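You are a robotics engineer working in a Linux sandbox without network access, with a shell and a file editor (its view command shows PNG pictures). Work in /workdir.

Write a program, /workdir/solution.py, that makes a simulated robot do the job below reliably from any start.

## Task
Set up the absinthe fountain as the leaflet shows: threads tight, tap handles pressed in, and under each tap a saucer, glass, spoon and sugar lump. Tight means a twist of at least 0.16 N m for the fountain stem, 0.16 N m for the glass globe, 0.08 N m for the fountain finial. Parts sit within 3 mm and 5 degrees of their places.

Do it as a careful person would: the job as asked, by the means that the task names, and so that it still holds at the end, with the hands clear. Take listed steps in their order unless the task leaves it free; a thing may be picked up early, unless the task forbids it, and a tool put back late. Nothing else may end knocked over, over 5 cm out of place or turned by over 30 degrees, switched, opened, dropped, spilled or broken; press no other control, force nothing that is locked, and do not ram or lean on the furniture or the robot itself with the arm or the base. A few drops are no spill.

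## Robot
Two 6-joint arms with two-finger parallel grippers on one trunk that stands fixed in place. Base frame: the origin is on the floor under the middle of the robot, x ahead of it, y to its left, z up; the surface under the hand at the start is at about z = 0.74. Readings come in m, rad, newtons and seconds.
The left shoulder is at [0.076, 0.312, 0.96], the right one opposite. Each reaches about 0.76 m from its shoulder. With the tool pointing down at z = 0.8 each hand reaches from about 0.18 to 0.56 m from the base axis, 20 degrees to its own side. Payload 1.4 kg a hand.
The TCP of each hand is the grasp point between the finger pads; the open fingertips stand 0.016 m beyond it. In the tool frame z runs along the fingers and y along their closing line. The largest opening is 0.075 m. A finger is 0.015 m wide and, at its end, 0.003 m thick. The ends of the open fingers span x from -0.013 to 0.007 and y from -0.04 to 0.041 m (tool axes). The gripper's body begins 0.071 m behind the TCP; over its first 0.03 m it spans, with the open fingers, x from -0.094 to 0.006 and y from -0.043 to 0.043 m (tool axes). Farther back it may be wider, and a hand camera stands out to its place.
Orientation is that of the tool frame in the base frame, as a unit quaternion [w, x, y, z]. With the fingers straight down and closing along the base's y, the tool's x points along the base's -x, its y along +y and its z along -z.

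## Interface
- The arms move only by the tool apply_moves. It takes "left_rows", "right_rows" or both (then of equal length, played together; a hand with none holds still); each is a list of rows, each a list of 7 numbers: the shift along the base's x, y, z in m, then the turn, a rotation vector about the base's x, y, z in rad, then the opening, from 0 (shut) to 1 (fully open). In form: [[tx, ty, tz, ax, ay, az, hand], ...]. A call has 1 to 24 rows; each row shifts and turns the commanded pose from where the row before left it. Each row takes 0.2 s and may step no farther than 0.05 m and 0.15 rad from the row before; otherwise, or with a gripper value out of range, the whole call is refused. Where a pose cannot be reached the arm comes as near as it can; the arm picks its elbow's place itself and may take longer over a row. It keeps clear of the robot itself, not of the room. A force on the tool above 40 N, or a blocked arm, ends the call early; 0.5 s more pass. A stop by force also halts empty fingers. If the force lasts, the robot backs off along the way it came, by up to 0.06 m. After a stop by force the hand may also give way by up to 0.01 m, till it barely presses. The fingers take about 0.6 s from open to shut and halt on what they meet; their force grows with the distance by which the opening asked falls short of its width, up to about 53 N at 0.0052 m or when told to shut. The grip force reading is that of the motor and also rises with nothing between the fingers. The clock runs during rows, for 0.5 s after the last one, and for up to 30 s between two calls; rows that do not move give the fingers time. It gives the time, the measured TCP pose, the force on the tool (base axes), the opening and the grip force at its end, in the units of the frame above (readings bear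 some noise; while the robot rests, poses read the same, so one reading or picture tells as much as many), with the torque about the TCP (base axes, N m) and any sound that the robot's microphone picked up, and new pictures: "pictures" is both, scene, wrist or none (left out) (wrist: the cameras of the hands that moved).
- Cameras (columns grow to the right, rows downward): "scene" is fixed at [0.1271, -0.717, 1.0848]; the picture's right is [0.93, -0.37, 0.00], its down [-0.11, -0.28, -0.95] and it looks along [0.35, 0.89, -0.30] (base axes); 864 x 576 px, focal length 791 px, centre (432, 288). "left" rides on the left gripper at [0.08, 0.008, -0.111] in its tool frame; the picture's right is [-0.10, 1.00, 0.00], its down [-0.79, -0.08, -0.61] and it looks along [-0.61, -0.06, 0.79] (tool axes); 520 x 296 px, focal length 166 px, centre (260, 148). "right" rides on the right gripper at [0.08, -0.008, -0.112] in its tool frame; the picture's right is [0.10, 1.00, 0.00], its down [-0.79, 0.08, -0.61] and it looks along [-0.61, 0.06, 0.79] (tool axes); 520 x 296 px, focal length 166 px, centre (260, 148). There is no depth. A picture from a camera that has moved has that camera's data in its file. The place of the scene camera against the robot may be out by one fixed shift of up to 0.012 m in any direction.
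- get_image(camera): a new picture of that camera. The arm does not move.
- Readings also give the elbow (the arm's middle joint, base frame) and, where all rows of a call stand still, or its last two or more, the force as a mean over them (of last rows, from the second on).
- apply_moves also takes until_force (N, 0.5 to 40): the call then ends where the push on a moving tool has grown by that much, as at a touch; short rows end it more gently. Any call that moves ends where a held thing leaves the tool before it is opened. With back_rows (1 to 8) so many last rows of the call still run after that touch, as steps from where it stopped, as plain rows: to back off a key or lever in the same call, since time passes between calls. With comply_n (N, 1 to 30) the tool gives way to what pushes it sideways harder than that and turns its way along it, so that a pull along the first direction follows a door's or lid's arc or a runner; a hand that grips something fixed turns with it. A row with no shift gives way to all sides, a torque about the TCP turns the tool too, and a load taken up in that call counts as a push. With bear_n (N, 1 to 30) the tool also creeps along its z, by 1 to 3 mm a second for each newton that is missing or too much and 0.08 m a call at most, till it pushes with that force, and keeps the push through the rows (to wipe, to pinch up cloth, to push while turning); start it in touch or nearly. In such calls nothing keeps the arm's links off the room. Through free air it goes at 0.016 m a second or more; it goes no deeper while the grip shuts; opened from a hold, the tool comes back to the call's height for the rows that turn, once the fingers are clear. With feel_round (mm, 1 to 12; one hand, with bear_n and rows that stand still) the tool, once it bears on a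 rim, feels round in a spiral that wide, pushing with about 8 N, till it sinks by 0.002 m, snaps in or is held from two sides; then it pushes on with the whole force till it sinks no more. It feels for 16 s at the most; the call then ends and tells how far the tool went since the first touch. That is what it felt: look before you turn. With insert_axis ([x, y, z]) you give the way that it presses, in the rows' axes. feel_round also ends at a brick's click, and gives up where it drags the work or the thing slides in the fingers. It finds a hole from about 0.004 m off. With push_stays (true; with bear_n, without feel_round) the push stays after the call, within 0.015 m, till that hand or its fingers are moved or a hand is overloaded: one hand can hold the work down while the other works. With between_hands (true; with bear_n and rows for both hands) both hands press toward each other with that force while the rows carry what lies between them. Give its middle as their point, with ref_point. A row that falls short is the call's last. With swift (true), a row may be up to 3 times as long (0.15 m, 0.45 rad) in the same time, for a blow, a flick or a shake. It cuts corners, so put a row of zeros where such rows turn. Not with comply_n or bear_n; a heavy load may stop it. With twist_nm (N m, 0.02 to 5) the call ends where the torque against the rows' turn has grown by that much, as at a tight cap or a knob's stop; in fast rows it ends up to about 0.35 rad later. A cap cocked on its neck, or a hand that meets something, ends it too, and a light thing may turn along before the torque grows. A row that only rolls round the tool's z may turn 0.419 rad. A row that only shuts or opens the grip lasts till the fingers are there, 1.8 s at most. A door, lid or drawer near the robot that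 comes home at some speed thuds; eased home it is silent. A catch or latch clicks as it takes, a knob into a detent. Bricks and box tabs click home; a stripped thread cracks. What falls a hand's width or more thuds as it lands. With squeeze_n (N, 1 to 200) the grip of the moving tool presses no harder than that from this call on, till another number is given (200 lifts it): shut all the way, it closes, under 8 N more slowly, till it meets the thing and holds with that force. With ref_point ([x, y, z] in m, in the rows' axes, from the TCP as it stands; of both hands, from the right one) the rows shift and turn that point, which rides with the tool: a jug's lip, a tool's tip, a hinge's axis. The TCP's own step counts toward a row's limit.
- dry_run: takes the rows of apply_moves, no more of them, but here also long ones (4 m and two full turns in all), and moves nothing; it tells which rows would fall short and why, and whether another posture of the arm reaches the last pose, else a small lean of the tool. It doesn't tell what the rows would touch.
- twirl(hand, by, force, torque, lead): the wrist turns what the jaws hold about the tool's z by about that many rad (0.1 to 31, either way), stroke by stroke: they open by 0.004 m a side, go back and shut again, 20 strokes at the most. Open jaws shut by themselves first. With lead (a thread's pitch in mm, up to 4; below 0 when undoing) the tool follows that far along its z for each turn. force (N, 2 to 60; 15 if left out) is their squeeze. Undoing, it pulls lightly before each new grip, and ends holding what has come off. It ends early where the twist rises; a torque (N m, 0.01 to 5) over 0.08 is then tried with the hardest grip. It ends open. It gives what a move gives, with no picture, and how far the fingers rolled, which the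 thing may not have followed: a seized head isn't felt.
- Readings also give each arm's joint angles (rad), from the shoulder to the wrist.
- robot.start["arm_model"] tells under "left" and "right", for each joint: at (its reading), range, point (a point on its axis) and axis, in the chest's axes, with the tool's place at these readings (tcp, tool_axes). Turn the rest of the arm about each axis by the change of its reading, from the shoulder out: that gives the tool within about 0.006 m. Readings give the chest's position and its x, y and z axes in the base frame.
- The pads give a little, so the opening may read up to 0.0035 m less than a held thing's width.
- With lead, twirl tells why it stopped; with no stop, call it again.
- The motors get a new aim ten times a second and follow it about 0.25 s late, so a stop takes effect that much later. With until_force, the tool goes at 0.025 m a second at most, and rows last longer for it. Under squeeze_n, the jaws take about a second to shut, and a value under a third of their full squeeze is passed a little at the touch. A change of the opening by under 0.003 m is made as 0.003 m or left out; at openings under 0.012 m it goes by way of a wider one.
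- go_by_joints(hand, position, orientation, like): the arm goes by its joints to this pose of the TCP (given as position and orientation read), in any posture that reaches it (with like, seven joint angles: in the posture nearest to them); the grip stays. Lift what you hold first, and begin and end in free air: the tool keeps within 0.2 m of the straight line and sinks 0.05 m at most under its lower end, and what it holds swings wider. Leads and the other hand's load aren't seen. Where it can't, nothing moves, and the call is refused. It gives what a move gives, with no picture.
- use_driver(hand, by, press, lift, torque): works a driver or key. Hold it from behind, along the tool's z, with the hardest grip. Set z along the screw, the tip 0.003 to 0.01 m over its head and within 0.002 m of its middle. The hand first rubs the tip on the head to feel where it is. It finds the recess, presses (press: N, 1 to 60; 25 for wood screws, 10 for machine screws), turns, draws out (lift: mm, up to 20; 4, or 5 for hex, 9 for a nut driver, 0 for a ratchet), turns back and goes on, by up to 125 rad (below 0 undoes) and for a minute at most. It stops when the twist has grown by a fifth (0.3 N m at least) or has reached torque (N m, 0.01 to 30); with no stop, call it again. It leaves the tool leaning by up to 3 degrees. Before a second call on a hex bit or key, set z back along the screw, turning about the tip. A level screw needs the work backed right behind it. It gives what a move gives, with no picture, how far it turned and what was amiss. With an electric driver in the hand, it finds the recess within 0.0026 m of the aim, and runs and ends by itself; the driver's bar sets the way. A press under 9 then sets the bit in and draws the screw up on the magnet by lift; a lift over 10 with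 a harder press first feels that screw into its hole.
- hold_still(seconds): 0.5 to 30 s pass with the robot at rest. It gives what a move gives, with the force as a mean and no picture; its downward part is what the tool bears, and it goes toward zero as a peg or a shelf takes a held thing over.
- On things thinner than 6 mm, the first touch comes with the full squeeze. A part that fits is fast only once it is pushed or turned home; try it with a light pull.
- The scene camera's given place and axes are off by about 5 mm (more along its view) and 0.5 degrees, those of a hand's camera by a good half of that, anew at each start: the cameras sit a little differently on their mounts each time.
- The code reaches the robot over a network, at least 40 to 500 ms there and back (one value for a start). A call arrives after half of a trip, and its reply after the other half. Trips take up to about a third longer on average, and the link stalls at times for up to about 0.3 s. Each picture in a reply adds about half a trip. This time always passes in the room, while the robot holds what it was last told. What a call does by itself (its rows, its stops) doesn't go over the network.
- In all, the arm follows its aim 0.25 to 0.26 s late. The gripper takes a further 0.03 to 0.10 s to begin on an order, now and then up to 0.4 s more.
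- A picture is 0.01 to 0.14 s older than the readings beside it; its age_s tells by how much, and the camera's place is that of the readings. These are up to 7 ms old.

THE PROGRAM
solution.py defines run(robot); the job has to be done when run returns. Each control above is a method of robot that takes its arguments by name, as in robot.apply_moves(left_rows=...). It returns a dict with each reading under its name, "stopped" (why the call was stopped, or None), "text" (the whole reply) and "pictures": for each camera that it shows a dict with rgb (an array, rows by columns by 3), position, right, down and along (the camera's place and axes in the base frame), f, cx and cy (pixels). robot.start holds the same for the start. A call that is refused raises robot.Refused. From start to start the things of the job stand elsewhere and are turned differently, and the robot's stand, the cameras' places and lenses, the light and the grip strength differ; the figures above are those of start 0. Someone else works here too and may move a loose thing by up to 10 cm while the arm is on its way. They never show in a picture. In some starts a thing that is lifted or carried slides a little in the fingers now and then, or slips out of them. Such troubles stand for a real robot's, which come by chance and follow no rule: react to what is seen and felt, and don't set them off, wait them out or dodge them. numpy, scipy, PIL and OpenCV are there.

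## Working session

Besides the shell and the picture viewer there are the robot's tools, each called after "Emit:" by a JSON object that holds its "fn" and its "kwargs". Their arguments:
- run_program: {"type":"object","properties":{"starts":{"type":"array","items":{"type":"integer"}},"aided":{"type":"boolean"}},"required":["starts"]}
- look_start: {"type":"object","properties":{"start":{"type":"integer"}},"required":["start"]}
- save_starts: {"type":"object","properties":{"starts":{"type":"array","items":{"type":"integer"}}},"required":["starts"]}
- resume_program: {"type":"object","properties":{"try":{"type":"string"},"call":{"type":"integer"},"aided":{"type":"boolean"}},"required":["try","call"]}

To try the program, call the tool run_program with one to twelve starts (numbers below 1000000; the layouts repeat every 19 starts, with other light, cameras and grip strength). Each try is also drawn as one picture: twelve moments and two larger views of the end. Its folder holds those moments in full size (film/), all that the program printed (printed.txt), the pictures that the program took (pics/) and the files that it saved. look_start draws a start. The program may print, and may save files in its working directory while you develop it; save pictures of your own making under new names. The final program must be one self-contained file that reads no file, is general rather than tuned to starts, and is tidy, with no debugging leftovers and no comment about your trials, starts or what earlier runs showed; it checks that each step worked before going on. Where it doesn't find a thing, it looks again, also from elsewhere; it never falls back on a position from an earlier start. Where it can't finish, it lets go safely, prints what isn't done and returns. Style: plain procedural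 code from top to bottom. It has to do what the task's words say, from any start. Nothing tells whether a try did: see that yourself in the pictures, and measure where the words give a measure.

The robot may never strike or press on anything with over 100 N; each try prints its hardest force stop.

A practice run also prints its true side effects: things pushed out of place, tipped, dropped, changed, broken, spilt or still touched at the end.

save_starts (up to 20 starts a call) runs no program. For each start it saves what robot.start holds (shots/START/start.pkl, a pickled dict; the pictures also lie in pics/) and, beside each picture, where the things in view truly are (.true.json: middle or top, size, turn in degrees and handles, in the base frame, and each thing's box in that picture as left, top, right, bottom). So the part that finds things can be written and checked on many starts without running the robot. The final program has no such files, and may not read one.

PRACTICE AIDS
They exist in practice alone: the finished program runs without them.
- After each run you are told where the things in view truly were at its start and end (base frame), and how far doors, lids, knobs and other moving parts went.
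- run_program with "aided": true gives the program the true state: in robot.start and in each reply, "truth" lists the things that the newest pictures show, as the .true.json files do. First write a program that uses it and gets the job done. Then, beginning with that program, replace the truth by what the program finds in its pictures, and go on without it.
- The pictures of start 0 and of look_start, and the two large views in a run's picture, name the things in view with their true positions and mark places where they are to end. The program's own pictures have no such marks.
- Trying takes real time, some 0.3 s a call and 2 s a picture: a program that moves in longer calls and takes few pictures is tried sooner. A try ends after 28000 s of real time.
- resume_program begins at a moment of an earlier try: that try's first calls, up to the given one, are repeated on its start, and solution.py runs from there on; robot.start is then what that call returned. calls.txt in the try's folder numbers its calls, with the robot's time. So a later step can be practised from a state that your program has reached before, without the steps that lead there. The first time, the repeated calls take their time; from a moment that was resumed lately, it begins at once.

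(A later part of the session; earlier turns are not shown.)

```bash
cd /workdir; cat src/handle.py
```

```text
SQUEEZE = {"stem": 60, "bar": 40, "washer": 6, "globe": 60, "glass": 40, "sugar": 6}
TWIST_GRIP = {"stem": 1.4, "globe": 0.47, "finial": 1.0}


def joints_for(hand, T):
    q, reach = solve(hand, T)
    if np.min(reach) < -0.03:
        raise Trouble(f"a pose is out of the {hand} arm's reach")
    return q


def set_fingers(hand, opening, **options):
    send(hand, [aimed(hand)] * 3, opening, **options)


def withdraw(hand, opening, shifts):
    """Opens the fingers and draws them straight away."""
    T = tool(hand)
    set_fingers(hand, opening)
    follow(hand, solve(hand, shifted(T, shifts))[0], 0.3)


def get_clear(hand, opening=0.0):
    """Draws an empty hand out of a tight place."""
    if not S.held[hand] and (opening or clearance(hand, joints(hand), partner=False)[0] < 0.006):
        find_aim(hand)
        opening = min(max(opening, gap(hand) + 0.008), MAX_GAP)
        way = way_out(hand, tool(hand), opening)
        withdraw(hand, opening, way.shifts if way else np.outer((0.02, 0.04), unit(0.3 * up() - tool(hand)[:3, 2])))


def give_up_grip(thing, hand, grip, way, why):
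    """Backs away from a thing, which is then to be looked for anew and taken another way."""
    S.failures.append(thing.pose @ grip.frame)
    withdraw(hand, grip.opening, way.empty)
    lose(family(thing)[-1], why)


def reach_round(thing, hand, grip, way, from_afar=True):
    """Brings the open fingers round a thing, looking at it anew on the way there."""
    park(other(hand))
    thing.pose, S.gap[hand], views = way.place, grip.opening, []
    back = -(way.place @ grip.frame)[:3, 2]
    shifts = way.empty[-1] + np.array([0.05 * (back + up()), 0.07 * up(), 0.07 * back, 0.03 * (back + up())])
    q, reach = solve(hand, shifted(way.place @ grip.frame, shifts))
    for shift in [*shifts[(reach > 0) & (clearance(hand, q) > 0.02) & from_afar][:1], way.empty[-1]]:
        travel(hand, joints_for(hand, shifted(thing.pose @ grip.frame, shift)))
        views.append(look(hand))
        check_neighbours(thing, views[-1:])
        check_place(thing, views)
        if norm(carry(thing.pose, grip.contact) - carry(way.place, grip.contact)) > 0.008 or difference(thing.shape, way.place, thing.pose)[1] > 0.12:
            raise Trouble(f"the {thing.name} lies otherwise than was thought")
    settle(hand, joints_for(hand, shifted(thing.pose @ grip.frame, way.empty[-1])), tolerance=0.0015)
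    stopped = follow(hand, joints_for(hand, shifted(thing.pose @ grip.frame, np.r_[way.empty[::-1], [np.zeros(3)]])), 0.3)
    goal = joints_for(hand, thing.pose @ grip.frame)
    if stopped or not settle(hand, goal, tolerance=0.0015) and norm((tool(hand) - fk(hand, goal))[:3, 3]) > 0.004:
        give_up_grip(thing, hand, grip, way, "could not be reached")
    check_place(thing, views + [snap(hand)], 0.002)
    settle(hand, joints_for(hand, thing.pose @ grip.frame))


def has_hold(hand, width):
    return max(0.9 * width - 0.005, 0.4 * width) < gap(hand) < 1.1 * width + 0.004


def grasp(thing, move):
    hand, grip = move.hand, move.grip
    reach_round(thing, hand, grip, move.start)
    if lies_flat(thing):
        follow(hand, joints_for(hand, thing.pose @ grip.frame), 0.25, 2.5)
    set_fingers(hand, 0, squeeze_n=SQUEEZE.get(thing.kind, 30))
    log("  shut, expected %.1f" % (grip.width * 1000), felt(hand))  # dev
    if not has_hold(hand, grip.width):
        give_up_grip(thing, hand, grip, move.start, "was not between the fingers")
    grip.width, thing.home = gap(hand), thing.pose if thing.home is None else thing.home
    thing.in_hand = inv(tool(hand)) @ thing.pose
    thing.in_hand[1, 3] -= carry(thing.in_hand, grip.contact)[1]
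    thing.hand, thing.grip, thing.planned, S.held[hand] = hand, grip, move.end, thing
    thing.parent, thing.done, thing.sought, thing.turned = None, False, False, 0.0


def pick(thing, move):
    grasp(thing, move)
    T = tool(move.hand)
    follow(move.hand, solve(move.hand, shifted(T, move.start.loaded))[0], 0.3)
    check_hold(thing, [look(move.hand)])
    if has_slid(thing, move.start):
        S.failures.append(T)


def over(thing, place, heights):
    """Joint angles that hold a thing at heights over a place."""
    return joints_for(thing.hand, shifted(place, np.multiply.outer(heights, up())) @ inv(thing.in_hand))


def height_over(thing, place):
    return (world_pose(thing)[:3, 3] - place[:3, 3]) @ up()


def lower(thing, place, height, tolerance=0.0008):
    """Brings a held thing's foot straight up or down, and then precisely, to a height over a place; tells whether it met nothing."""
    follow(thing.hand, over(thing, place, np.linspace(height_over(thing, place), height, 5)[1:]), 0.25)
    return settle(thing.hand, over(thing, place, height), thing.in_hand[:3, 3], tolerance)


def lift_off(thing, way):
    """Lifts a thing that is still held near its place straight up to the top of its way down."""
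    top = way.loaded[-1] @ up()
    rise = min(top + 0.004 - height_over(thing, way.place), top + 0.03)
    if thing.hand and rise > 0 and norm(horizontal(middle(thing) - way.origin)) < 0.1:
        follow(thing.hand, solve(thing.hand, shifted(tool(thing.hand), np.outer(np.linspace(0, rise, 8)[1:], up())))[0], 0.25)


def creep(thing, place, bottom):
    """Lowers a held thing in short, corrected steps till it is down at a height over a place or rests on something.

    It gives how far aside its foot was at the last free step.
    """
    top = height_over(thing, place)
    heights = np.linspace(top, bottom - 0.003, max(int((top - bottom) / 0.0017), 0) + 4)
    goals, foot = over(thing, place, heights), world_pose(thing)[:3, 3] - place[:3, 3]
    for last, goal, height in zip(goals, goals[1:], heights[1:]):
        free = height_over(thing, place)
        nudge(thing.hand, goal, thing.in_hand[:3, 3], goal - last)
        if height_over(thing, place) < free - 0.001:
            foot = world_pose(thing)[:3, 3] - place[:3, 3]
        if not bottom < height_over(thing, place) < height + 0.0035 or norm(horizontal(held_back(thing.hand, thing.in_hand[:3, 3]))) > 0.011:
            break
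    return horizontal(foot)


def touch_down(thing, place):
    """Feels at what height a held thing meets its place, and centres it there; gives the place at that height.

    The arm gives way at a slant as it hands over a weight, so a heavy thing is set down anew till it lands in the middle.
    """
    creep(thing, place, -0.003)
    log("  crept", (world_pose(thing)[:3, 3] - place[:3, 3]) * 1000, felt(thing.hand))  # dev
    place = shifted(place, min(height_over(thing, place), 0.003) * up())
    q, weight = over(thing, place, 0.0), 9.81 * thing.shape.mass * (thing.shape.mass > 0.1)
    J = jacobian(thing.hand, q, place[:3, 3])[3:]
    slant = J / STIFFNESS @ J[2]
    lead = 0.0012 * horizontal(slant) / slant[2] * (weight > 0)
    for _ in range(4):
        lower(thing, shifted(place, lead), 0.0012, 0.0006)
        log("  centred", (world_pose(thing)[:3, 3] - place[:3, 3]) * 1000, felt(thing.hand))  # dev
        if weight:
            follow(thing.hand, q, 0.25, weight, carry(place, thing.shape.weight_at))
        miss = horizontal(world_pose(thing)[:3, 3] - place[:3, 3])
        log("  landed", miss * 1000)  # dev
        if norm(miss) < 0.001:
            break
        lead -= 0.6 * miss * (weight > 0)
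    return place


def feel_in(thing, place, mouth):
    """Dabs a held thing on the likeliest spots round its place till it sinks past the mouth; gives the place as it was felt, or None."""
    spots = 0.0013 * rng.normal(size=(400, 2)) @ S.table[:3, :2].T
    odds, spot = np.ones(len(spots)), np.zeros(3)
    for _ in range(7):
        aside = spot + creep(thing, shifted(place, spot), mouth - 0.003)
        log("  dab", spot * 1000, aside * 1000, "h %.1f mouth %.1f" % (height_over(thing, place) * 1000, mouth * 1000), felt(thing.hand))  # dev
        if height_over(thing, place) < mouth - 0.0025:
            return shifted(place, (spot + aside * (thing.grip.contact[2] < 0.06)) / 2)
        odds *= 0.15 + 0.85 * ramp(norm(spots - aside, axis=1), 0.0007, 0.0016)
        spot = spots[((norm(spots - spots[:, None], axis=2) < 0.001) @ odds).argmax()]
        lower(thing, shifted(place, spot), height_over(thing, place) + 0.003)
    return None


def slide_to(thing, place, height, push=0.0):
    """Moves a held thing straight down to a height over a place, if need be under a push; tells whether it got there."""
    if height_over(thing, place) > height + 0.002:
        q = over(thing, place, np.linspace(height_over(thing, place), height, 4)[1:])
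        follow(thing.hand, q, 0.25, push, place[:3, 3])
        if push:
            follow(thing.hand, q[-1], 0.25)
        log("  at %.1f push %.1f" % (height * 1000, push), (world_pose(thing)[:3, 3] - place[:3, 3]) * 1000, felt(thing.hand))  # dev
    return height_over(thing, place) < height + 0.0035 + 0.1 * height


def insert(thing, place, mouth):
    """Takes a held thing from just over the mouth down to its place; gives that place as it was felt."""
    felt_place, guided = feel_in(thing, place, mouth), thing.grip.contact[2] < 0.06
    for height in [*np.arange(mouth - 0.018, 0.004, -0.025), 0]:
        if felt_place is None:
            break
        down = slide_to(thing, felt_place, height)
        if guided:
            felt_place = shifted(felt_place, 0.7 * horizontal(world_pose(thing)[:3, 3] - felt_place[:3, 3]))
            down = down or slide_to(thing, felt_place, height, 1.5 + 9.81 * thing.shape.mass)
        if not down:
            felt_place = feel_in(thing, felt_place, height_over(thing, place))
    if felt_place is None:
        raise Trouble(f"the {thing.name} did not go in")
    return felt_place


def release(thing, place, way, drop=None):
    """Leaves a held thing at its place; unless it is to drop the last bit, the weight of a heavy one is handed over before the fingers open."""
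    hand, q = thing.hand, over(thing, place, drop or 0.0)
    let_go(thing)
    if thing.shape.mass > 0.1 and drop:
        send(hand, [motor_aim(hand, q)] * 2, thing.grip.opening)
    elif thing.shape.mass > 0.1:
        follow(hand, q, 0.25)
        log("  handed", (carry(tool(hand), thing.in_hand[:3, 3]) - place[:3, 3]) * 1000, felt(hand))  # dev
    thing.pose = place
    withdraw(hand, thing.grip.opening, way.empty)


def has_slid(thing, way, leeway=1.0):
    """Whether a held thing sits otherwise in the fingers than it did when its way was planned."""
    shift, turn = difference(thing.shape, way.in_hand, thing.in_hand)
    return shift > 0.008 * leeway or turn > 0.12 * leeway


def approach(thing, where):
    """How a held thing gets from here to a site, with a clear path to the top of its way down; or None."""
    park(other(thing.hand))
    way = landing(thing, where)
    if not way and norm(thing.planned.origin - where.origin) < 0.002 and not has_slid(thing, thing.planned, 0.5):
        way = thing.planned
    if way:
        way.path = plan_route(thing.hand, over(thing, way.place, way.loaded[-1] @ up()), 0.027)
    return way if way and way.path is not None else None


def check_carried(thing, way, views):
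    check_hold(thing, views)
    if has_slid(thing, way):
        raise Trouble(f"the {thing.name} moved in the fingers")


def put_down(thing, way):
    hand = thing.hand
    go(hand, way.path, 0.8)
    send(hand, [aimed(hand)])
    views = side_views(thing, way, middle(thing), [], 1 if thing.shape.centre[2] > 0.05 else 0)
    check_carried(thing, way, views)
    check_neighbours(thing, views)
    lower(thing, way.place, 0.0005, 0.0012)
    release(thing, way.place, way)
    thing.pose = shifted(thing.pose, ((way.origin - way.place[:3, 3]) @ up()) * up())
    check_place(thing, [look(hand)], 0.004)


def let_down(hand):
    """Lowers what a hand holds till it rests on something, and lets go of it there."""
    for _ in range(60):
        T = tool(hand)
        if not S.held[hand] or held_back(hand, np.zeros(3))[2] < -0.008:
            break
        send(hand, [motor_aim(hand, solve(hand, shifted(T, -depth * up()))[0]) for depth in (0.004, 0.008, 0.012)])
    if S.held[hand]:
        let_go(S.held[hand])
    get_clear(hand)


def post_helper(thing, way, point, skip, sight):
    """Brings the other hand's camera to where it sees a point across another line of sight; tells whether it could."""
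    hand, helper = thing.hand, other(thing.hand)
    T = way.place @ inv(thing.in_hand)
    facing = solve(hand, shifted(T, np.array([np.zeros(3), way.empty[-1]])))[0]
    add_thing("seated", thing.shape, way.place)
    goal = viewpoint(helper, point, 0.35, [sight, -sight], [*skip, "seated"], facing=facing)
    del S.things["seated"]
    path = None if goal is None else plan_route(helper, goal, 0.02)
    if path is not None:
        go(helper, path)
        send(helper, [aimed(helper)])
    return path is not None


def side_views(thing, way, point, skip, count, posted=False):
    """Pictures of a held thing and a point near it: by the other hand from new sides and, if posted, from where it is, then by its own."""
    helper = other(thing.hand)
    views = [snap(helper)] if posted else []
    for _ in range(count):
        eye = views[-1].pose[:3, 3] if views else carry(tool(thing.hand), S.mount[thing.hand][:3, 3])
        if post_helper(thing, way, point, skip, horizontal(eye - point)):
            views.append(snap(helper))
    return views + [snap(thing.hand)]


def align(thing, parent, views):
    """Fits a held thing and what it is to go on together, starting from several heights."""
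    pairs = [(holding(thing), resting(parent)) for _ in range(3)]
    for (carried, base), lift in zip(pairs, (0, 0.003, -0.003)):
        carried.place = carried.start @ pose(p=lift * EZ)
        fit([carried, base], views, (0.005, 0.003, 0.002, 0.001, 0.0005, 0.0003), 0.0015)
    carried, base = max(pairs, key=lambda pair: pair[0].support + pair[1].support)
    note("align", thing, carried, views); note("align", parent, base, views)  # dev
    if not borne_out(parent, base):
        lose(family(parent)[-1], "is not where it was")
    thing.in_hand = carried.place
    shift_thing(parent, base.place)


def fit_on_seat(thing, start, views, coarse):
    """Fits a thing and what it sits on together."""
    placed = guess(thing.shape, start, doubt(start, 0.003, 0.003, 0.04, 0.08, up()), [thing.name])
    placed.base = resting(thing.parent, 0.001 if thing.parent.parent else 0.003)
    fit([placed, placed.base], views, (0.008, 0.006, 0.004, 0.002, 0.001, 0.0005, 0.0003)[0 if coarse else 2:], 0.0012)
    note("inspect", thing, placed, views); note("inspect", thing.parent, placed.base, views)  # dev
    placed.seen = placed.counts.max(initial=0) >= 15 and placed.support > SEAT_SUPPORT.get(thing.kind, 0.22)
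    placed.found, seat = thing.parent.pose @ inv(placed.base.place) @ placed.place, thing.parent.pose @ thing.seat
    waist = thing.shape.centre[2] * EZ * (thing.kind != "guard")
    placed.off, placed.turned = carry(placed.found, waist) - carry(seat, waist), difference(thing.shape, seat, placed.found)[1]
    if thing.kind == "handle":
        placed.turned = max(placed.turned, 1.7 * abs(bar_skew(thing.parent, placed.base.place)))
    log("  off", placed.off * 1000, "%.1f deg" % (placed.turned * 57.3))  # dev
    return placed


def inspect(thing, views):
    """Fits a thing that has been left on its seat, from more sides if in doubt; gives how far it is off sideways and upward (m), and turned (rad)."""
    placed = fit_on_seat(thing, thing.pose, views, False)
    if not placed.seen or norm(placed.off) > 0.0018 or placed.turned > 0.04 or FITTINGS[thing.kind].drop and len(views) < 4:
        skip = [t.name for t in S.things.values() if t in family(thing) or thing in family(t)]
        views = views[-3:] + (find_bar(thing.parent) if thing.kind == "handle" else glance(middle(thing), 3, skip=skip))
        placed = fit_on_seat(thing, thing.pose, views, not placed.seen)
    if placed.support < 0.36 and not thing.fast:
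        turned = fit_on_seat(thing, seat_scan(thing, views, 0.012), views, False)
        placed = turned if turned.seen and turned.support > max(1.3 * placed.support, 0.27) else placed
    if not placed.seen:
        stays = borne_out(thing.parent, placed.base)
        if stays and thing.fast:
            return np.zeros(3), 0.0, 0.0
        if not thing.fast and (stays or not thing.parent.parent):
            thing.parent, thing.done = None, False
        lose(family(thing)[-1], "is not where it was put")
    shift_thing(thing, placed.found)
    return horizontal(placed.off), placed.off @ up(), placed.turned


def press(thing, place):
    """Pushes a held thing home, harder each time, till it is heard to snap in; the push is taken off again within the same move."""
    hand, q = thing.hand, over(thing, place, 0.0)
    for force in FITTINGS[thing.kind].push * np.array([0.7, 0.85, 1]):
        force = most_push(hand, q, force, place[:3, 3], MAX_BRIEF_LAG)
        stopped = send(hand, [motor_aim(hand, q, share * force, place[:3, 3]) for share in np.interp(np.arange(1, 25), [0, 10, 15, 24], [0, 1, 1, 0.05])])
        log("  press %.1f" % force, (world_pose(thing)[:3, 3] - place[:3, 3]) * 1000, felt(hand))  # dev
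        if thing.fast or stopped or height_over(thing, place) > 0.007:
            break
    if not thing.fast:
        raise Trouble(f"the {thing.name} did not snap in")


def bar_skew(bar, place):
    """By what angle the tap bar at a place is turned from the line of the plinth."""
    off = inv(bar.parent.pose @ bar.seat) @ place
    return np.arctan(off[1, 0] / off[0, 0])


def square_bar(bar, handle, place, way):
    """Turns the tap bar into line by a handle that is held fast in it, and gives the handle's new place.

    The push that this takes grows slowly, and is taken off again so that the hand does not spring aside as it opens.
    """
    hand, here, push = handle.hand, world_pose(handle), 0.0
    turn = turn_about(bar.pose[:3, 3], -bar_skew(bar, bar.pose) * up())
    shift_thing(bar, turn @ bar.pose)
    place, way.empty, sideways = turn @ place, way.empty @ turn[:3, :3].T, bar.pose[:3, 1]
    spin = turn_about(here[:3, 3], rotvec(place[:3, :3] @ here[:3, :3].T) @ up() * up())
    q = joints_for(hand, shifted(spin @ tool(hand), horizontal((place - here)[:3, 3])))
    lever = sideways @ jacobian(hand, q, place[:3, 3])[3:]
    follow(hand, q, 0.25, 0.5, place[:3, 3])
    for _ in range(14):
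        miss = (place - world_pose(handle))[:3, 3] @ sideways
        if abs(miss) < 0.0008:
            break
        push = np.clip(push + (miss + 0.0006 * np.sign(miss)) / (lever / STIFFNESS @ lever), -4, 4)
        send(hand, [motor_aim(hand, q, 0.5, place[:3, 3]) + push * lever / STIFFNESS] * 2)
    follow(hand, joints(hand), 0.25)
    log("  squared", np.degrees(rotvec(turn[:3, :3])), "push %.1f" % push, _, (world_pose(handle) - place)[:3, 3] * 1000, felt(hand))  # dev
    return place


def straighten(handle):
    """Takes hold of a handle that is fast in the tap bar once more, and turns it and the bar into line; gives the hand that did it."""
    bar, skip = handle.parent, [t.name for t in family(handle.parent)]
    here = site(handle.shape, handle.pose, 0.002, skip)
    there = site(handle.shape, turn_about(bar.pose[:3, 3], -bar_skew(bar, bar.pose) * up()) @ handle.pose, 0.002, skip)
    move = direct_move(handle, here, there, {hand: hold_costs(hand, handle, there) for hand in HANDS})
    if move is None:
        return []
    log("===== straighten", told(move))  # dev
    grasp(handle, move)
    place = min(like_places(handle.shape, bar.pose @ handle.seat), key=lambda place: norm(place - handle.pose))
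    release(handle, square_bar(bar, handle, place, move.start), move.start)
    handle.parent = bar
    return [move.hand]


def start_thread(thing, place):
    """Turns a held part onto its thread under a light push, and makes sure that a pull no longer lifts it; gives where it then stands."""
    hand, foot = thing.hand, place[:3, 3]
    places = place @ pose(axis_turn(2, -np.linspace(0, FITTINGS[thing.kind].start, 9)))
    q = joints_for(hand, places @ inv(thing.in_hand))
    follow(hand, q, 0.3, 5 + 9.81 * thing.shape.mass, foot)
    low = height_over(thing, place)
    log("  turned", (world_pose(thing)[:3, 3] - place[:3, 3]) * 1000, felt(hand))  # dev
    follow(hand, q[-1], 0.25, -3.5, foot)
    log("  pulled", (world_pose(thing)[:3, 3] - place[:3, 3]) * 1000, felt(hand))  # dev
    if height_over(thing, place) > low + 0.003:
        raise Trouble(f"the {thing.name} did not catch its thread")
    return places


def twist_on(thing, hand):
    """The twist with which a thing resists a clockwise turn; a high one is the mean of three readings."""
    twists = []
    while len(twists) < (3 if sum(twists) > 0.07 else 1):
        if twists:
            send(hand, [aimed(hand)])
        twists.append((S.now[hand + "_moment"] + np.cross(tool(hand)[:3, 3] - thing.pose[:3, 3], S.now[hand + "_force"])) @ up())
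    return np.mean(twists)


def turn_once(thing, stroke, twists):
    """Grips a started part, turns it through one stroke and brings the open fingers back; tells how often it stood firm.

    The fingers squeeze so lightly that they slip before the work is moved. Work that stands loose is held still by a push.
    """
    how, hand, grip, firm, loose = FITTINGS[thing.kind], stroke.hand, stroke.grip, 0, thing.parent.kind == "lid"
    slips = (np.array(twists) > 0.12).sum()
    set_fingers(hand, 0, squeeze_n=min(TWIST_GRIP[thing.kind] / grip.width * 1.06 ** min(slips, 8), 60))
    if not has_hold(hand, grip.width):
        give_up_grip(thing, hand, grip, stroke, "was not between the fingers")
    sink = np.clip(0.0002 * stroke.angles, 0, max(height_over(thing, thing.parent.pose @ thing.seat), 0))
    q = joints_for(hand, thing.pose @ pose(axis_turn(2, -stroke.angles), -np.outer(sink, EZ)) @ grip.frame)
    for first in range(1, len(q), 2):
        last, near_end = min(first + 1, len(q) - 1), thing.turned > 2 * np.pi * how.turns
        follow(hand, q[first:last + 1], 0.8, how.bear if near_end else min(how.bear, 9), thing.pose[:3, 3])
        thing.turned += stroke.angles[last] - stroke.angles[first - 1]
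        if loose and norm(horizontal((tool(hand) - fk(hand, q[last]))[:3, 3])) > 0.0075:
            break
        twists.append(twist_on(thing, hand))
        firm += near_end and twists[-1] > 1.25 * how.thread + np.clip(np.median(twists), 0, 0.05)
        if firm + stroke.firm == 2:
            break
    log("  stroke", "%.1f" % (thing.turned / 6.283), " ".join("%.2f" % t for t in twists[-(last + 1) // 2:]), (tool(hand)[:3, 3] - fk(hand, q[last])[:3, 3]) * 1000, felt(hand))  # dev
    follow(hand, q[last], 0.25)
    thing.pose = shifted(thing.pose, -sink[last] * up())
    if loose:
        shift_thing(thing.parent, shifted(thing.parent.pose, horizontal((tool(hand) - fk(hand, q[last]))[:3, 3])))
    set_fingers(hand, grip.opening)
    follow(hand, joints_for(hand, thing.pose @ pose(axis_turn(2, -stroke.angles[last::-1])) @ grip.frame), 0.9)
    if loose:
        check_place(thing, [look(hand)])
    return firm


def tighten(thing):
    """Screws a started part down, stroke by stroke, till it has twice stood firm against well over the twist that it needs."""
    stroke, twists = turning_grip(thing, FITTINGS[thing.kind].bear), []
    hand, grip, stroke.firm = stroke.hand, stroke.grip, 0
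    log("===== tighten", thing.name, hand, "c%.1f" % stroke.cost, grip.contact * 1000, len(stroke.angles), "pitch %.0f" % np.degrees(np.arcsin(-grip.frame[2, 2])))  # dev
    reach_round(thing, hand, grip, stroke)
    for _ in range(int(60 / stroke.angles[-1])):
        stroke.firm += turn_once(thing, stroke, twists)
        if stroke.firm == 2:
            break
        settle(hand, joints_for(hand, thing.pose @ grip.frame), tolerance=0.0015, tries=2)
    withdraw(hand, grip.opening, stroke.empty)
    if stroke.firm < 2:
        raise Trouble(f"the {thing.name} did not come tight")
    thing.fast = True
    return [hand]


def line_up(thing, parent, way, views, height):
    """Centres a held thing by sight at a height over its seat, and gives the seat's place."""
    before = parent.pose
    check_carried(thing, way, views)
    align(thing, parent, views)
    way.place = parent.pose @ inv(before) @ way.place
    settle(thing.hand, over(thing, way.place, height_over(thing, way.place)), thing.in_hand[:3, 3], 0.002)
    if not lower(thing, way.place, height, 0.0006) and height_over(thing, way.place) > height + 0.003:
        raise Trouble(f"the {thing.name} met something over its seat")
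    return way.place


def mount(thing, parent, way):
    """Carries a held thing over its seat, lines it up by sight, and leaves it there; gives the hands that can see it."""
    how, hand, mouth = FITTINGS[thing.kind], thing.hand, way.loaded[-1] @ up() - 0.012
    go(hand, way.path, 0.8)
    views = side_views(thing, way, way.place[:3, 3] + (mouth + 0.004) * up(), [parent.name], 1)
    point, hands = line_up(thing, parent, way, views, mouth + 0.004)[:3, 3] + (mouth + 0.004) * up(), [view.hand for view in views[::-1]]
    place = line_up(thing, parent, way, side_views(thing, way, point, [parent.name], how.feels, len(hands) > 1), mouth + 0.0029)
    if how.feels:
        place = insert(thing, place, mouth)
    if how.drop:
        lower(thing, way.place, how.drop)
        place = line_up(thing, parent, way, side_views(thing, way, way.place[:3, 3] + 0.005 * up(), [parent.name], 2), how.drop)
        log("  hover", (world_pose(thing)[:3, 3] - place[:3, 3]) * 1000, felt(hand))  # dev
    elif not how.feels:
        place = touch_down(thing, place)
    if how.push:
        press(thing, shifted(place, -how.stop * up()))
        place = square_bar(parent, thing, shifted(way.place, -how.stop * up()), way)
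    if how.start:
        park(other(hand))
        places = start_thread(thing, place)
        place, way.empty = places[-1], way.empty @ (places[-1] @ inv(place))[:3, :3].T
    release(thing, place, way, how.drop)
    return hands
```

```bash
cd /workdir; cat src/grip.py src/survey.py src/seats.py
```

```text
def across(low, high, width, cost=0.0):
    """A hold across a round part's axis, between two heights."""
    return (0, 0, low), (0, 0, high), EY, width, cost


HOLDS = {
    "stem": [across(34, 46, 18.2, 0.3), across(80, 100, 30.4), across(105, 150, 22, 0.5), across(155, 183, 17), across(204, 206, 28.8)],
    "bar": [((0, 0, 10), (0, 0, 12), (np.sin(a), np.cos(a), 0), 35.6, 0.0) for a in rad([-35, -20, 0, 20, 35])]
           + [((28, 0, 9.2), (45, 0, 9.2), (0, np.cos(a), np.sin(a)), 9.8, 1.5) for a in rad([-30, 0, 30])],
    "washer": [across(1.5, 1.5, 31.8)],
    "globe": [across(1, 4, 50), across(133, 138, 65.6)],
    "handle": [((0, y, 20), (0, y, 28), EX, 21.6, 0.0) for y in (-2, 2)] + [((0, 0, 26), (0, 0, 29), EY, 5.4, 0.0), across(3, 7, 9, 2.0)],
    "guard": [across(106, 110, 13.4), across(106, 110, 13.4), across(60, 90, 5.8, 0.3)],
    "lid": [across(33, 34, 4.4)],
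    "crowned lid": [across(44, 47, 21.6)],
    "finial": [across(16, 19, 21.6), across(16, 19, 21.6), ((0, 0, 16.5), (0, 0, 16.5), EZ, 33, 2.0)],
    "saucer": [((0, 46, 14.5), (0, 48, 15.9), (0, -0.575, 0.818), 3.0, 0.0)],
    "glass": [across(84, 105, 62), across(84, 105, 62), across(116, 121, 67, 2.0)],
    "spoon": [((-62, 0, 1), (-50, 0, 1), EY, 10.2, 0.0), ((-22, 0, 1), (-14, 0, 1), EY, 42, 0.5)],
    "sugar": [((0, 0, 9), (0, 0, 12), EY, 15.6, 0.0)],
}
SPARES = {"saucer": (3.3, 4), "guard": (4, 6), "lid": (4, 6), "sugar": (4, 6)}
PAD = np.array([(x, 0, z) for z in (16, 13, 10, 7, 4, 0, -4, -9, -15, -22, -29) for x in np.linspace(6, -9 - 0.7 * (16 - z), 7)]) / 1000
CORNER_BALLS = [0, 4, 47, 53, 54, 58, 101, 107, -1]


def grips_of(thing, count=3600):
    """Many ways to hold a kind of thing: tool poses in its frame, with widths, openings and costs.

    For a flat thing some of them skim the plane that it lies on with a corner of the fingertips.
    """
    kind = thing.kind
    if (thing.name, kind) not in S.grips:
        choice = rng.integers(len(HOLDS[kind]), size=count)
        low, high, closing, width, cost = (np.array(column, float)[choice] for column in zip(*HOLDS[kind]))
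        contact, closing = (low + rng.uniform(size=(count, 1)) * (high - low)) / 1000, unit(closing) * rng.choice([-1, 1], (count, 1))
        R = tool_frame(np.cross(closing, rng.normal(size=(count, 3))), closing)
        depth = rng.choice([0.0145, 0.013, 0.012, 0.01, 0.008, 0.005, 0.001, -0.003], count)
        aside = np.where(rng.uniform(size=count) < 0.35, rng.uniform(0.0, 0.003, count), 0.25 * depth - 0.005)
        skims, slope = (kind in ("washer", "spoon")) & (R[:, 2, 2] < -0.7) & (rng.uniform(size=count) < 0.4), R[:, 2, 0]
        aside[skims] = (-0.0015 - 0.006 * np.clip(slope / 0.15, -1, 1))[skims]
        depth[skims] = 0.016 + (contact[:, 2] - 0.0004 - slope * aside + np.minimum(0.006 * slope, -0.009 * slope))[skims] / R[skims, 2, 2]
        frames = pose(R, contact - R[..., 0] * aside[:, None] - R[..., 2] * depth[:, None])
        width, spare = width / 1000, rng.choice(SPARES.get(kind, (3.5, 5, 7, 7, 11)), count) / 1000

        def room(points):
            return pieces_distance(thing.shape.pieces, carry(frames, points).reshape(-1, 3)).reshape(count, -1)

        bite = room(np.concatenate([PAD + np.outer(side * width / 2, EY)[:, None] for side in (-1, 1)], 1)).min(1)
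        width, opening = width - 2 * bite, np.minimum(width - 2 * bite + 2 * spare, MAX_GAP)
        free = (room(hand_balls("left", opening)) - HAND_RADII).min(1)
        kept = (np.abs(bite) < (0.003 if kind in ("stem", "glass") else 0.0012)) & (free > (0.001 if kind in SPARES else 0.003))
        cost = cost + 4 * ramp(depth, 0.007, 0.016) ** 3 + 0.3 * ramp(depth, 0.002, -0.004) + 0.8 * ramp(free, 0.009, 0.003) + (0.5 + 300 * aside) * (aside > 0)
        S.grips[thing.name, kind] = Bag(frames=frames[kept], contact=contact[kept], width=width[kept], opening=opening[kept],
                                        cost=cost[kept], skims=skims[kept])
    return S.grips[thing.name, kind]


def lies_flat(thing):
    return carry(inv(S.table), middle(thing))[2] < 0.004


def grip_number(grips, k):
    return Bag(frame=grips.frames[k], contact=grips.contact[k], width=grips.width[k], opening=grips.opening[k], number=k, faults=0)


def like_places(form, place, count=24):
    """The places at which a thing looks the same as at this one."""
    count = form.folds or count
    return place @ pose(axis_turn(2, np.arange(count) * 2 * np.pi / count))


def site(form, place, entry=None, skip=(), turn=0.0, slack=((0, 0),), push=0.0, count=24):
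    """Where a thing is or is to go.

    It comes straight down from the height of the entry, may touch the things in skip and has then to be turned clockwise or pushed.
    Slack lists the tilts and heights at which it may be let go.
    """
    choices = [(shifted(like, lift * up()) @ turn_about(form.centre, tilt * EX), lift, 6 * abs(tilt) + 100 * lift)
               for (tilt, lift), like in product(slack, like_places(form, place, count))]
    places, lifts, costs = map(np.array, zip(*choices))
    checks = [pose(p=np.outer((entry or 0.02) - lifts, up()))]
    checks += [np.broadcast_to(turn_about(place[:3, 3], -turn * up()), places.shape)] * (turn > 0)
    return Bag(origin=place[:3, 3], places=places, costs=costs, checks=checks, entry=entry, skip=skip, turn=turn, push=push)


def strain(form, places, contact, closing):
    """The cost of the turning load that a thing's weight puts on a grip."""
    moment = 9.81 * form.mass * np.cross(form.weight_at - contact, places[..., 2, :3])
    twisting = np.abs((moment * closing).sum(-1))
    return 5 * twisting + 25 * np.maximum(twisting - 0.12, 0) + 2 * norm(moment, axis=-1)


def posture_cost(q, reach):
    return 1.5 * ramp(reach, 0.25, 0) ** 2 + 0.15 * (q[..., 4] - np.pi / 2) ** 2 + 0.08 * q[..., 5] ** 2


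def over_table(hand, T, openings):
    return (carry(inv(S.table) @ T, hand_balls(hand, openings)[:, CORNER_BALLS])[..., 2] - HAND_RADII[CORNER_BALLS]).min(1)


def hold_table(hand, thing, where, grips, allowed, most=1200):
    """The cost of holding a thing at each of a site's places with each of the grips."""
    costs = np.full((len(where.places), len(grips.cost)), np.inf)
    T = where.places[:, None] @ grips.frames[allowed]
    q, reach = solve(hand, T)
    p, g = np.nonzero(reach > 0)
    T, q, reach, g = T[p, g], q[p, g], reach[p, g], allowed[g]
    for check in where.checks:
        reach = np.minimum(reach, solve(hand, check[p] @ T)[1])
    cost = where.costs[p] + grips.cost[g] / 2 + strain(thing.shape, where.places[p], grips.contact[g], grips.frames[g, :3, 1])
    for failed in S.failures:
        cost = cost + 2 * ramp(norm((T - failed)[:, :3] * (1, 1, 1, 5), axis=(1, 2)), 0.7, 0.2)
    if thing.kind == "sugar":
        cost = cost + 2 * ramp(carry(T, S.mount[hand][:3, 3])[:, 2] - where.origin[2], 0, -0.05)
    if where.push:
        torque = where.push * jacobian(hand, q, where.origin)[:, 5]
        reach, cost = np.minimum(reach, within_limits(told_joints(hand, q, torque))), cost + 0.6 * norm(torque[:, 3:], axis=1)
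    kept = np.nonzero((over_table(hand, T, grips.opening[g]) > 0) & (reach > 0))[0]
    kept = kept[np.argsort((cost + posture_cost(q, reach))[kept] + rng.exponential(1.0, len(kept)))[:3 * most]]
    for some in np.split(kept, range(most // 2, len(kept), most // 2)):
        if len(some) and np.isfinite(costs).sum() < most / 4:
            spare = np.minimum(reach[some], laden_room(hand, q[some], thing.shape, where.places[p[some]], MAX_LAG if where.entry else MAX_LIFT_LAG))
            room = clearance(hand, q[some], grips.opening[g[some]], (thing.name,), load=None, partner=False)
            if thing.shape.size < 0.06:
                room = np.minimum(room, clearance(hand, q[some], grips.width[g[some]], (thing.name,), load=None, partner=False))
            total = cost[some] + posture_cost(q[some], spare) + 2 * ramp(room, 0.008, 0) ** 3
            costs[p[some], g[some]] = np.where((room > 0) & (spare > 0), total, np.inf)
    return costs


def hold_costs(hand, thing, where, allowed=None, most=1200):
    """For each grip of a thing, the least cost of holding it so at a site, and at which of the site's places."""
    grips = grips_of(thing)
    allowed = np.arange(len(grips.cost)) if allowed is None else allowed
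    costs = hold_table(hand, thing, where, grips, allowed[lies_flat(thing) | ~grips.skims[allowed]], most)
    return costs.min(0), where.places[costs.argmin(0)]


def passage(hand, thing, place, grip, where):
    """How the empty hand gets to a thing at a place, and how the thing gets away from there; or None."""
    T, kept = place @ grip.frame, (thing.pose, thing.in_hand, S.held[hand])
    thing.pose, S.held[hand] = place, None
    empty = way_out(hand, T, grip.opening)
    thing.in_hand, S.held[hand] = inv(grip.frame), thing
    loaded = None
    if empty and where.entry is None:
        loaded = way_out(hand, T, grip.width, True, where.skip)
    elif empty:
        rise = where.entry - (place[:3, 3] - where.origin) @ up()
        shifts = np.outer(np.linspace(0, rise, int(rise / 0.008) + 2)[1:], up())
        turned = [turn_about(place[:3, 3], -share * where.turn * up()) @ shifted(T, shifts[0]) for share in (0.3, 0.6, 1)]
        q, reach = solve(hand, np.concatenate([shifted(T, shifts), turned]))
        room = min(clearance(hand, q, grip.width, load=None, partner=False).min(),
                   clearance(hand, q, grip.width, where.skip, partner=False).min())
        loaded = Bag(shifts=shifts, cost=posture_cost(q, reach).max() / 2 + 2 * ramp(room, 0.005, 0) ** 2) if reach.min() > 0 and room > 0.0005 else None
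    thing.pose, thing.in_hand, S.held[hand] = kept
    return Bag(place=place, in_hand=inv(grip.frame), origin=where.origin, empty=empty.shifts, loaded=loaded.shifts, cost=empty.cost + loaded.cost) if loaded else None


def best_move(hand, thing, here, source, there, target, tries=14):
    """The best grip that works at two sites, given the hold costs of both."""
    grips, total, best = grips_of(thing), source[0] + target[0], None
    for _ in range(tries):
        k = total.argmin()
        if total[k] >= (best.cost - 1.2 if best else np.inf):
            break
        grip = grip_number(grips, k)
        start = passage(hand, thing, source[1][k], grip, here)
        end = start and passage(hand, thing, target[1][k], grip, there)
        if end and (not best or total[k] + start.cost + end.cost < best.cost):
            best = Bag(hand=hand, grip=grip, start=start, end=end, site=there, onward=[], cost=total[k] + start.cost + end.cost)
        total = total + 0.5 * (norm(source[1][:, :3] @ grips.frames - source[1][k, :3] @ grip.frame, axis=(1, 2)) < 0.25)
        total[k] = np.inf
    return best


def direct_move(thing, here, there, targets):
    """The best move of a thing between two sites by either hand, given the hold costs at the second; or None."""
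    moves = [best_move(hand, thing, here, hold_costs(hand, thing, here, np.nonzero(np.isfinite(target[0]))[0]), there, target)
             for hand, target in targets.items()]
    return min(filter(None, moves), key=lambda move: move.cost, default=None)


def free_spots(thing, lean=0.0, count=5000):
    """Places on the table, or in a recess of the plinth, where a thing could be put down, if need be leaning by an angle."""
    form, plinth = thing.shape, S.things["plinth"]
    rests = [pose(axis_turn(1, tilt)) @ rest for rest in form.rests[:2 if thing.hand or thing.pose[2, 2] < 0.9 else form.usual] for tilt in (-lean, lean)]
    rests = np.array([pose(p=-carry(rest, form.links[:, 0])[:, 2].min() * EZ) @ rest for rest in rests])
    x, y = (rng.uniform(-1, 1, (count, 2)) * TABLE_HALF).T
    places = on_table(x, y, rng.uniform(-np.pi, np.pi, count), rests[rng.integers(len(rests), size=count)])
    points = carry(places, form.skin[::len(form.skin) // 50 + 1])
    local = carry(inv(S.table), points)
    inside = ((np.abs(local[..., :2]) < TABLE_HALF - 0.025).all(-1) | (local[..., 2] > 0.012)).all(1) & (local[..., 0].max(1) < TABLE_HALF[0] - 0.04)
    places = places[inside][room_for(points[inside], 0.0, (thing.name, "room")) > 0.015]
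    recesses = [plinth.pose @ at(x, 0, 15) for x in (-118, 118) if thing.kind in ("globe", "stem", "glass", "guard", "crowned lid")]
    return np.array([r for r in recesses if room_for(carry(r, form.skin), 0.0, (thing.name, "room", "plinth")) > 0.015] + list(places[:1000]))


def spot_site(thing, spot):
    return site(thing.shape, spot, 0.03, ("room", "plinth"), slack=[(0, 0), (0, 0.003), (0, 0.007)][:3 if thing.hand else 1])


def likely_grips(costs, count=60):
    return np.argsort(costs + rng.exponential(0.5, len(costs)))[:min(count, np.isfinite(costs).sum())]


def promise(thing, spots, holds, draws=50):
    """A quick guess at the cost of holding a thing at each of many spots with a grip that also works at another site."""
    grips, result = grips_of(thing), np.full(len(spots), np.inf)
    spins = like_places(thing.shape, np.eye(4))
    for hand, (costs, _) in holds.items():
        if np.isfinite(costs).any():
            g = rng.choice(likely_grips(costs), (len(spots), draws))
            T = spots[:, None] @ spins[rng.integers(len(spins), size=g.shape)] @ grips.frames[g]
            q, reach = solve(hand, T)
            s, d = np.nonzero(reach > 0.05)
            cost = costs[g[s, d]] + posture_cost(q[s, d], reach[s, d]) + grips.cost[g[s, d]] / 2
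            np.minimum.at(result, s, np.where(over_table(hand, T[s, d], grips.opening[g[s, d]]) > 0, cost, np.inf))
    return result


def link(thing, there, holds):
    """The hand that holds a thing best both at a site and at the one of the hold costs, with that cost and its hold costs there."""
    held = {hand: hold_costs(hand, thing, there, likely_grips(costs), 40) for hand, (costs, _) in holds.items()}
    hand = min(held, key=lambda hand: (held[hand][0] + holds[hand][0]).min())
    return Bag(hand=hand, held=held[hand], cost=(held[hand][0] + holds[hand][0]).min())


def plan_move(thing, goal, depth=1):
    """The next move that brings a thing to its goal: straight there, or to a free spot from which it gets on better."""
    engaged = norm(thing.pose[:3, 3] - goal.origin) < 0.015
    here = site(thing.shape, thing.pose, goal.entry if engaged else None, goal.skip if engaged else (), count=36)
    targets = {hand: hold_costs(hand, thing, goal) for hand in HANDS}
    moves = [direct_move(thing, here, goal, targets)]
    for meant in thing.onward[-1:]:
        source, target = (hold_costs(meant.hand, thing, where, np.array([meant.grip.number])) for where in (here, goal))
        moves.append(best_move(meant.hand, thing, here, source, goal, target))
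    best = min(filter(None, moves), key=lambda move: move.cost, default=None)
    limit = best.cost if best else np.inf
    if limit < 7 + 3 * len(thing.onward):
        return best
    sources, spots = {hand: hold_costs(hand, thing, here) for hand in HANDS}, free_spots(thing)
    for hand, source in sources.items():
        move = best_move(hand, thing, here, source, goal, hold_costs(hand, thing, goal, np.nonzero(np.isfinite(source[0]))[0]), 8)
        if move and move.cost < limit:
            best, limit = move, move.cost
    ahead, stops = promise(thing, spots, targets), []
    guesses = promise(thing, spots, sources) + ahead
    for k in np.argsort(guesses + rng.exponential(0.7, len(spots)))[:min(np.isfinite(guesses).sum(), 60)]:
        there = spot_site(thing, spots[k])
        first = link(thing, there, sources)
        last = link(thing, there, targets) if first.cost < np.inf else first
        stops += [(first.cost + last.cost, there, first, last)] * bool(last.cost < np.inf)
        if len(stops) == 16:
            break
    for cost, there, first, last in sorted(stops, key=lambda stop: stop[0]):
        move = max(first.cost, last.cost) + 2.5 < limit and best_move(first.hand, thing, here, sources[first.hand], there, first.held, 6)
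        onward = move and best_move(last.hand, thing, there, last.held, goal, targets[last.hand], 6)
        total = np.hypot(move.cost, onward.cost) + 2 if onward else np.inf
        if total < limit:
            best, limit, move.onward = move, total, [onward]
    if best is None and depth and any(np.isfinite(costs).any() for costs, _ in sources.values()):
        for k in np.argsort(ahead + 2 * (spots[:, 2, 2] < 0.9) + 4 * norm(spots[:, :3, 3] - thing.pose[:3, 3], axis=1) + rng.exponential(0.5, len(spots)))[:4]:
            best = best or plan_move(thing, spot_site(thing, spots[k]), 0)
    return best


def landing(thing, where):
    """How a held thing gets to a site with the grip as it is, or None."""
    grip = thing.grip
    grip.frame = inv(thing.in_hand)
    single = Bag(frames=grip.frame[None], contact=grip.contact[None], width=np.array([grip.width]), opening=np.array([grip.opening]), cost=np.zeros(1))
    costs, best = hold_table(thing.hand, thing, where, single, np.arange(1))[:, 0], None
    for k in np.argsort(costs)[:8]:
        way = costs[k] < (best.cost - 0.3 if best else np.inf) and passage(thing.hand, thing, where.places[k], grip, where)
        if way and (not best or way.cost + costs[k] < best.cost):
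            best, way.cost = way, way.cost + costs[k]
    return best


def turning_grip(thing, push):
    """The hand, the grip and the start of the best long clockwise stroke round a standing thing."""
    grips, step, best = grips_of(thing), rad(10), None
    some = np.nonzero((grips.width > 0.02) & (grips.opening > grips.width + 0.007))[0]
    some = some[np.argsort(grips.cost[some] + rng.exponential(0.5, len(some)))[:90]]
    places = thing.pose @ pose(axis_turn(2, -step * np.arange(36)))
    for hand in HANDS:
        q, reach = solve(hand, places[:, None] @ grips.frames[some])
        torque = push * jacobian(hand, q, thing.pose[:3, 3])[..., 5, :]
        good = (np.minimum(reach, 0.05 + within_limits(told_joints(hand, q, torque))) > 0.08) & (np.abs(q - np.roll(q, 1, 0)).max(-1) < 0.45)
        if good.any():
            openings = np.broadcast_to(grips.opening[some], good.shape)[good]
            good[good] = clearance(hand, q[good], openings, (thing.name,), partner=False) > 0.003
        runs = np.cumprod([np.roll(good, -k, 0) for k in range(18)], 0)
        effort = (runs * [np.roll(posture_cost(q, reach) + 0.6 * norm(torque[..., 3:], axis=-1), -k, 0) for k in range(18)]).max(0)
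        costs = 60 / (runs.sum(0) + 0.1) + grips.cost[some] + effort
        for start, k in zip(*np.unravel_index(np.argsort(costs, None)[:12], costs.shape)):
            grip, count = grip_number(grips, some[k]), runs[:, start, k].sum()
            way = count > 3 and costs[start, k] < (best.cost if best else np.inf) and way_out(hand, places[start] @ grip.frame, grip.opening)
            if way and (not best or costs[start, k] + way.cost < best.cost):
                best = Bag(hand=hand, grip=grip, place=places[start], empty=way.shifts, angles=step * np.arange(count), cost=costs[start, k] + way.cost)
    if best is None:
        raise Trouble(f"no hand can turn the {thing.name}")
    return best
TABLE_Z = 0.74
SURVEY = {
    "left": [(0.32, 0.40, 0.93, 10, 100, 10), (0.34, 0.50, 0.95, -50, 90, -40), (0.42, 0.61, 0.95, -30, 50, -30),
             (0.40, 0.68, 0.94, 30, 70, 20), (0.45, 0.58, 0.94, 40, 60, -20), (0.32, 0.58, 1.15, 10, 50, 60),
             (0.38, 0.56, 0.93, -10, 40, -10), (0.30, 0.49, 0.93, -10, 55, -70), (0.45, 0.30, 0.93, 30, 45, -40),
             (0.45, 0.33, 0.93, -60, 90, 50), (0.45, 0.11, 0.93, -60, 45, 20), (0.35, 0.11, 0.93, 0, 65, -10),
             (0.35, 0.19, 1.15, 0, 50, 50), (0.36, 0.15, 0.93, 40, 35, 70), (0.42, 0.10, 0.93, -60, 90, -50)],
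    "right": [(0.34, -0.35, 0.95, 90, 85, 60), (0.40, -0.38, 0.93, 60, 40, 20), (0.45, -0.28, 0.93, 70, 95, -50),
              (0.41, -0.01, 1.15, 50, 55, -100), (0.39, 0.11, 0.93, 60, 75, -70), (0.43, 0.15, 1.05, 20, 35, -50),
              (0.38, 0.10, 0.93, 60, 40, -100), (0.40, -0.02, 0.93, 40, 70, 20), (0.29, 0.01, 0.95, -40, 90, -30),
              (0.37, 0.11, 0.93, 50, 75, 50), (0.36, -0.03, 0.95, 10, 45, 70), (0.40, -0.20, 0.93, 50, 40, 60),
              (0.46, -0.10, 0.93, 0, 62, 0), (0.46, -0.26, 0.93, 0, 62, 0), (0.33, -0.22, 0.93, 0, 85, 0)]}


def rest_joints(hand):
    return solve(hand, pose(aim(rad(35) * SIDE[hand], rad(75)), (0.27, 0.47 * SIDE[hand], 1.03)))[0]


def park(hand):
    if np.abs(joints(hand) - rest_joints(hand)).max() > 0.1:
        travel(hand, rest_joints(hand))


def begin(robot):
    S.robot, S.now, S.things, S.fields, S.adrift = robot, robot.start, {}, {}, set()
    for hand in HANDS:
        S.offset[hand], S.flex[hand], S.mount[hand] = np.zeros(6), USUAL_FLEX.copy(), nominal_mount(hand)
        S.held[hand], S.sag[hand], S.gap[hand], S.aim[hand] = None, np.zeros(6), gap(hand), fk(hand, read_joints(hand))
    add_thing("table", shape(block((150, -1500, 0), (1500, 1500, 1000 * TABLE_Z), GREY)), np.eye(4))
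    add_thing("unknown", shape(block((200, -1500, 700), (1500, 1500, 885), GREY), block((560, -1500, 700), (1500, 1500, 1020), GREY)), np.eye(4))


def survey():
    """Looks over the table from many sides and calibrates both arms from those pictures."""
    views = []
    park("right")
    for hand in HANDS:
        for k, (x, y, z, *angles) in enumerate(SURVEY[hand]):
            S.gap[hand] = MAX_GAP * (k % 2)
            travel(hand, solve(hand, pose(aim(*rad(angles)), (x, y, z)))[0], 1.05, 0.012)
            send(hand, [aimed(hand)] * 2)
            views.append(snap(hand))
            describe(views[-1])
        park(hand)
    calibrate(views, match_views(views))
    return views
def fitting(mouth, stop=0, slack=((0, 0),), thread=0.0, start=0.0, turns=0.0, bear=1.0, push=0.0, feels=True, drop=None, turn=0.06, leeway=1.65):
    """How a part meets its seat, in mm over it: where it first engages and how far it goes down freely.

    Slack lists tilts (rad) and further heights at which it may be let go. Thread is the twist (N m) that it needs, start the turn (rad)
    after which it stands by itself, turns how many it takes at least, and bear the push (N) that keeps the work still while it is turned.
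    Push is the force (N) that presses it home, a part that feels has to find a hole or a pin, drop is the height at which a part that
    nothing guides is centred and let go, turn is how askew (rad) it may sit, and leeway how much more is let pass at the last look,
    when redoing it has become a risk.
    """
    return Bag(mouth=mouth / 1000, stop=stop / 1000, slack=[(tilt, lift / 1000) for tilt, lift in slack], thread=thread, start=start,
               turns=turns, bear=bear, push=push, feels=feels, drop=drop and drop / 1000, turn=turn, leeway=leeway)


FITTINGS = {
    "stem": fitting(13, 5, thread=0.16, start=1.0, turns=3),
    "bar": fitting(30, turn=0.04),
    "washer": fitting(11.6, slack=((0, 1), (0, 3), (0, 5))),
    "globe": fitting(8.6, 4, thread=0.16, start=1.0, turns=2),
    "handle": fitting(13.7, 4, push=23, turn=0.052, leeway=1.2),
    "guard": fitting(119.5, slack=((0, 2), (0, 4), (0, 7), (0, 10)), drop=0.5),
    "finial": fitting(8.6, 4.5, thread=0.08, turns=5.4, bear=19),
    "crowned lid": fitting(7.6),
    "saucer": fitting(5, slack=((0, 0), (0, 2)), feels=False),
    "glass": fitting(14, feels=False, drop=2.5, leeway=1.55),
    "spoon": fitting(0, feels=False, drop=1.2, leeway=1.4),
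    "sugar": fitting(0, slack=((0, 0), (0.2, 1), (-0.2, 1)), feels=False, drop=1.2, leeway=1.15),
}


def family(thing):
    """A thing and all that it is mounted on."""
    return [thing] + family(thing.parent) if thing else []


def seat_site(thing, parent, seat):
    how = FITTINGS[thing.kind]
    skip = tuple(t.name for t in family(parent) + [t for t in S.things.values() if t.parent is parent and t.kind in ("washer", "guard")])
    return site(thing.shape, shifted(parent.pose @ seat, how.stop * up()), how.mouth - how.stop + 0.012, skip, how.start, how.slack, how.push)
```

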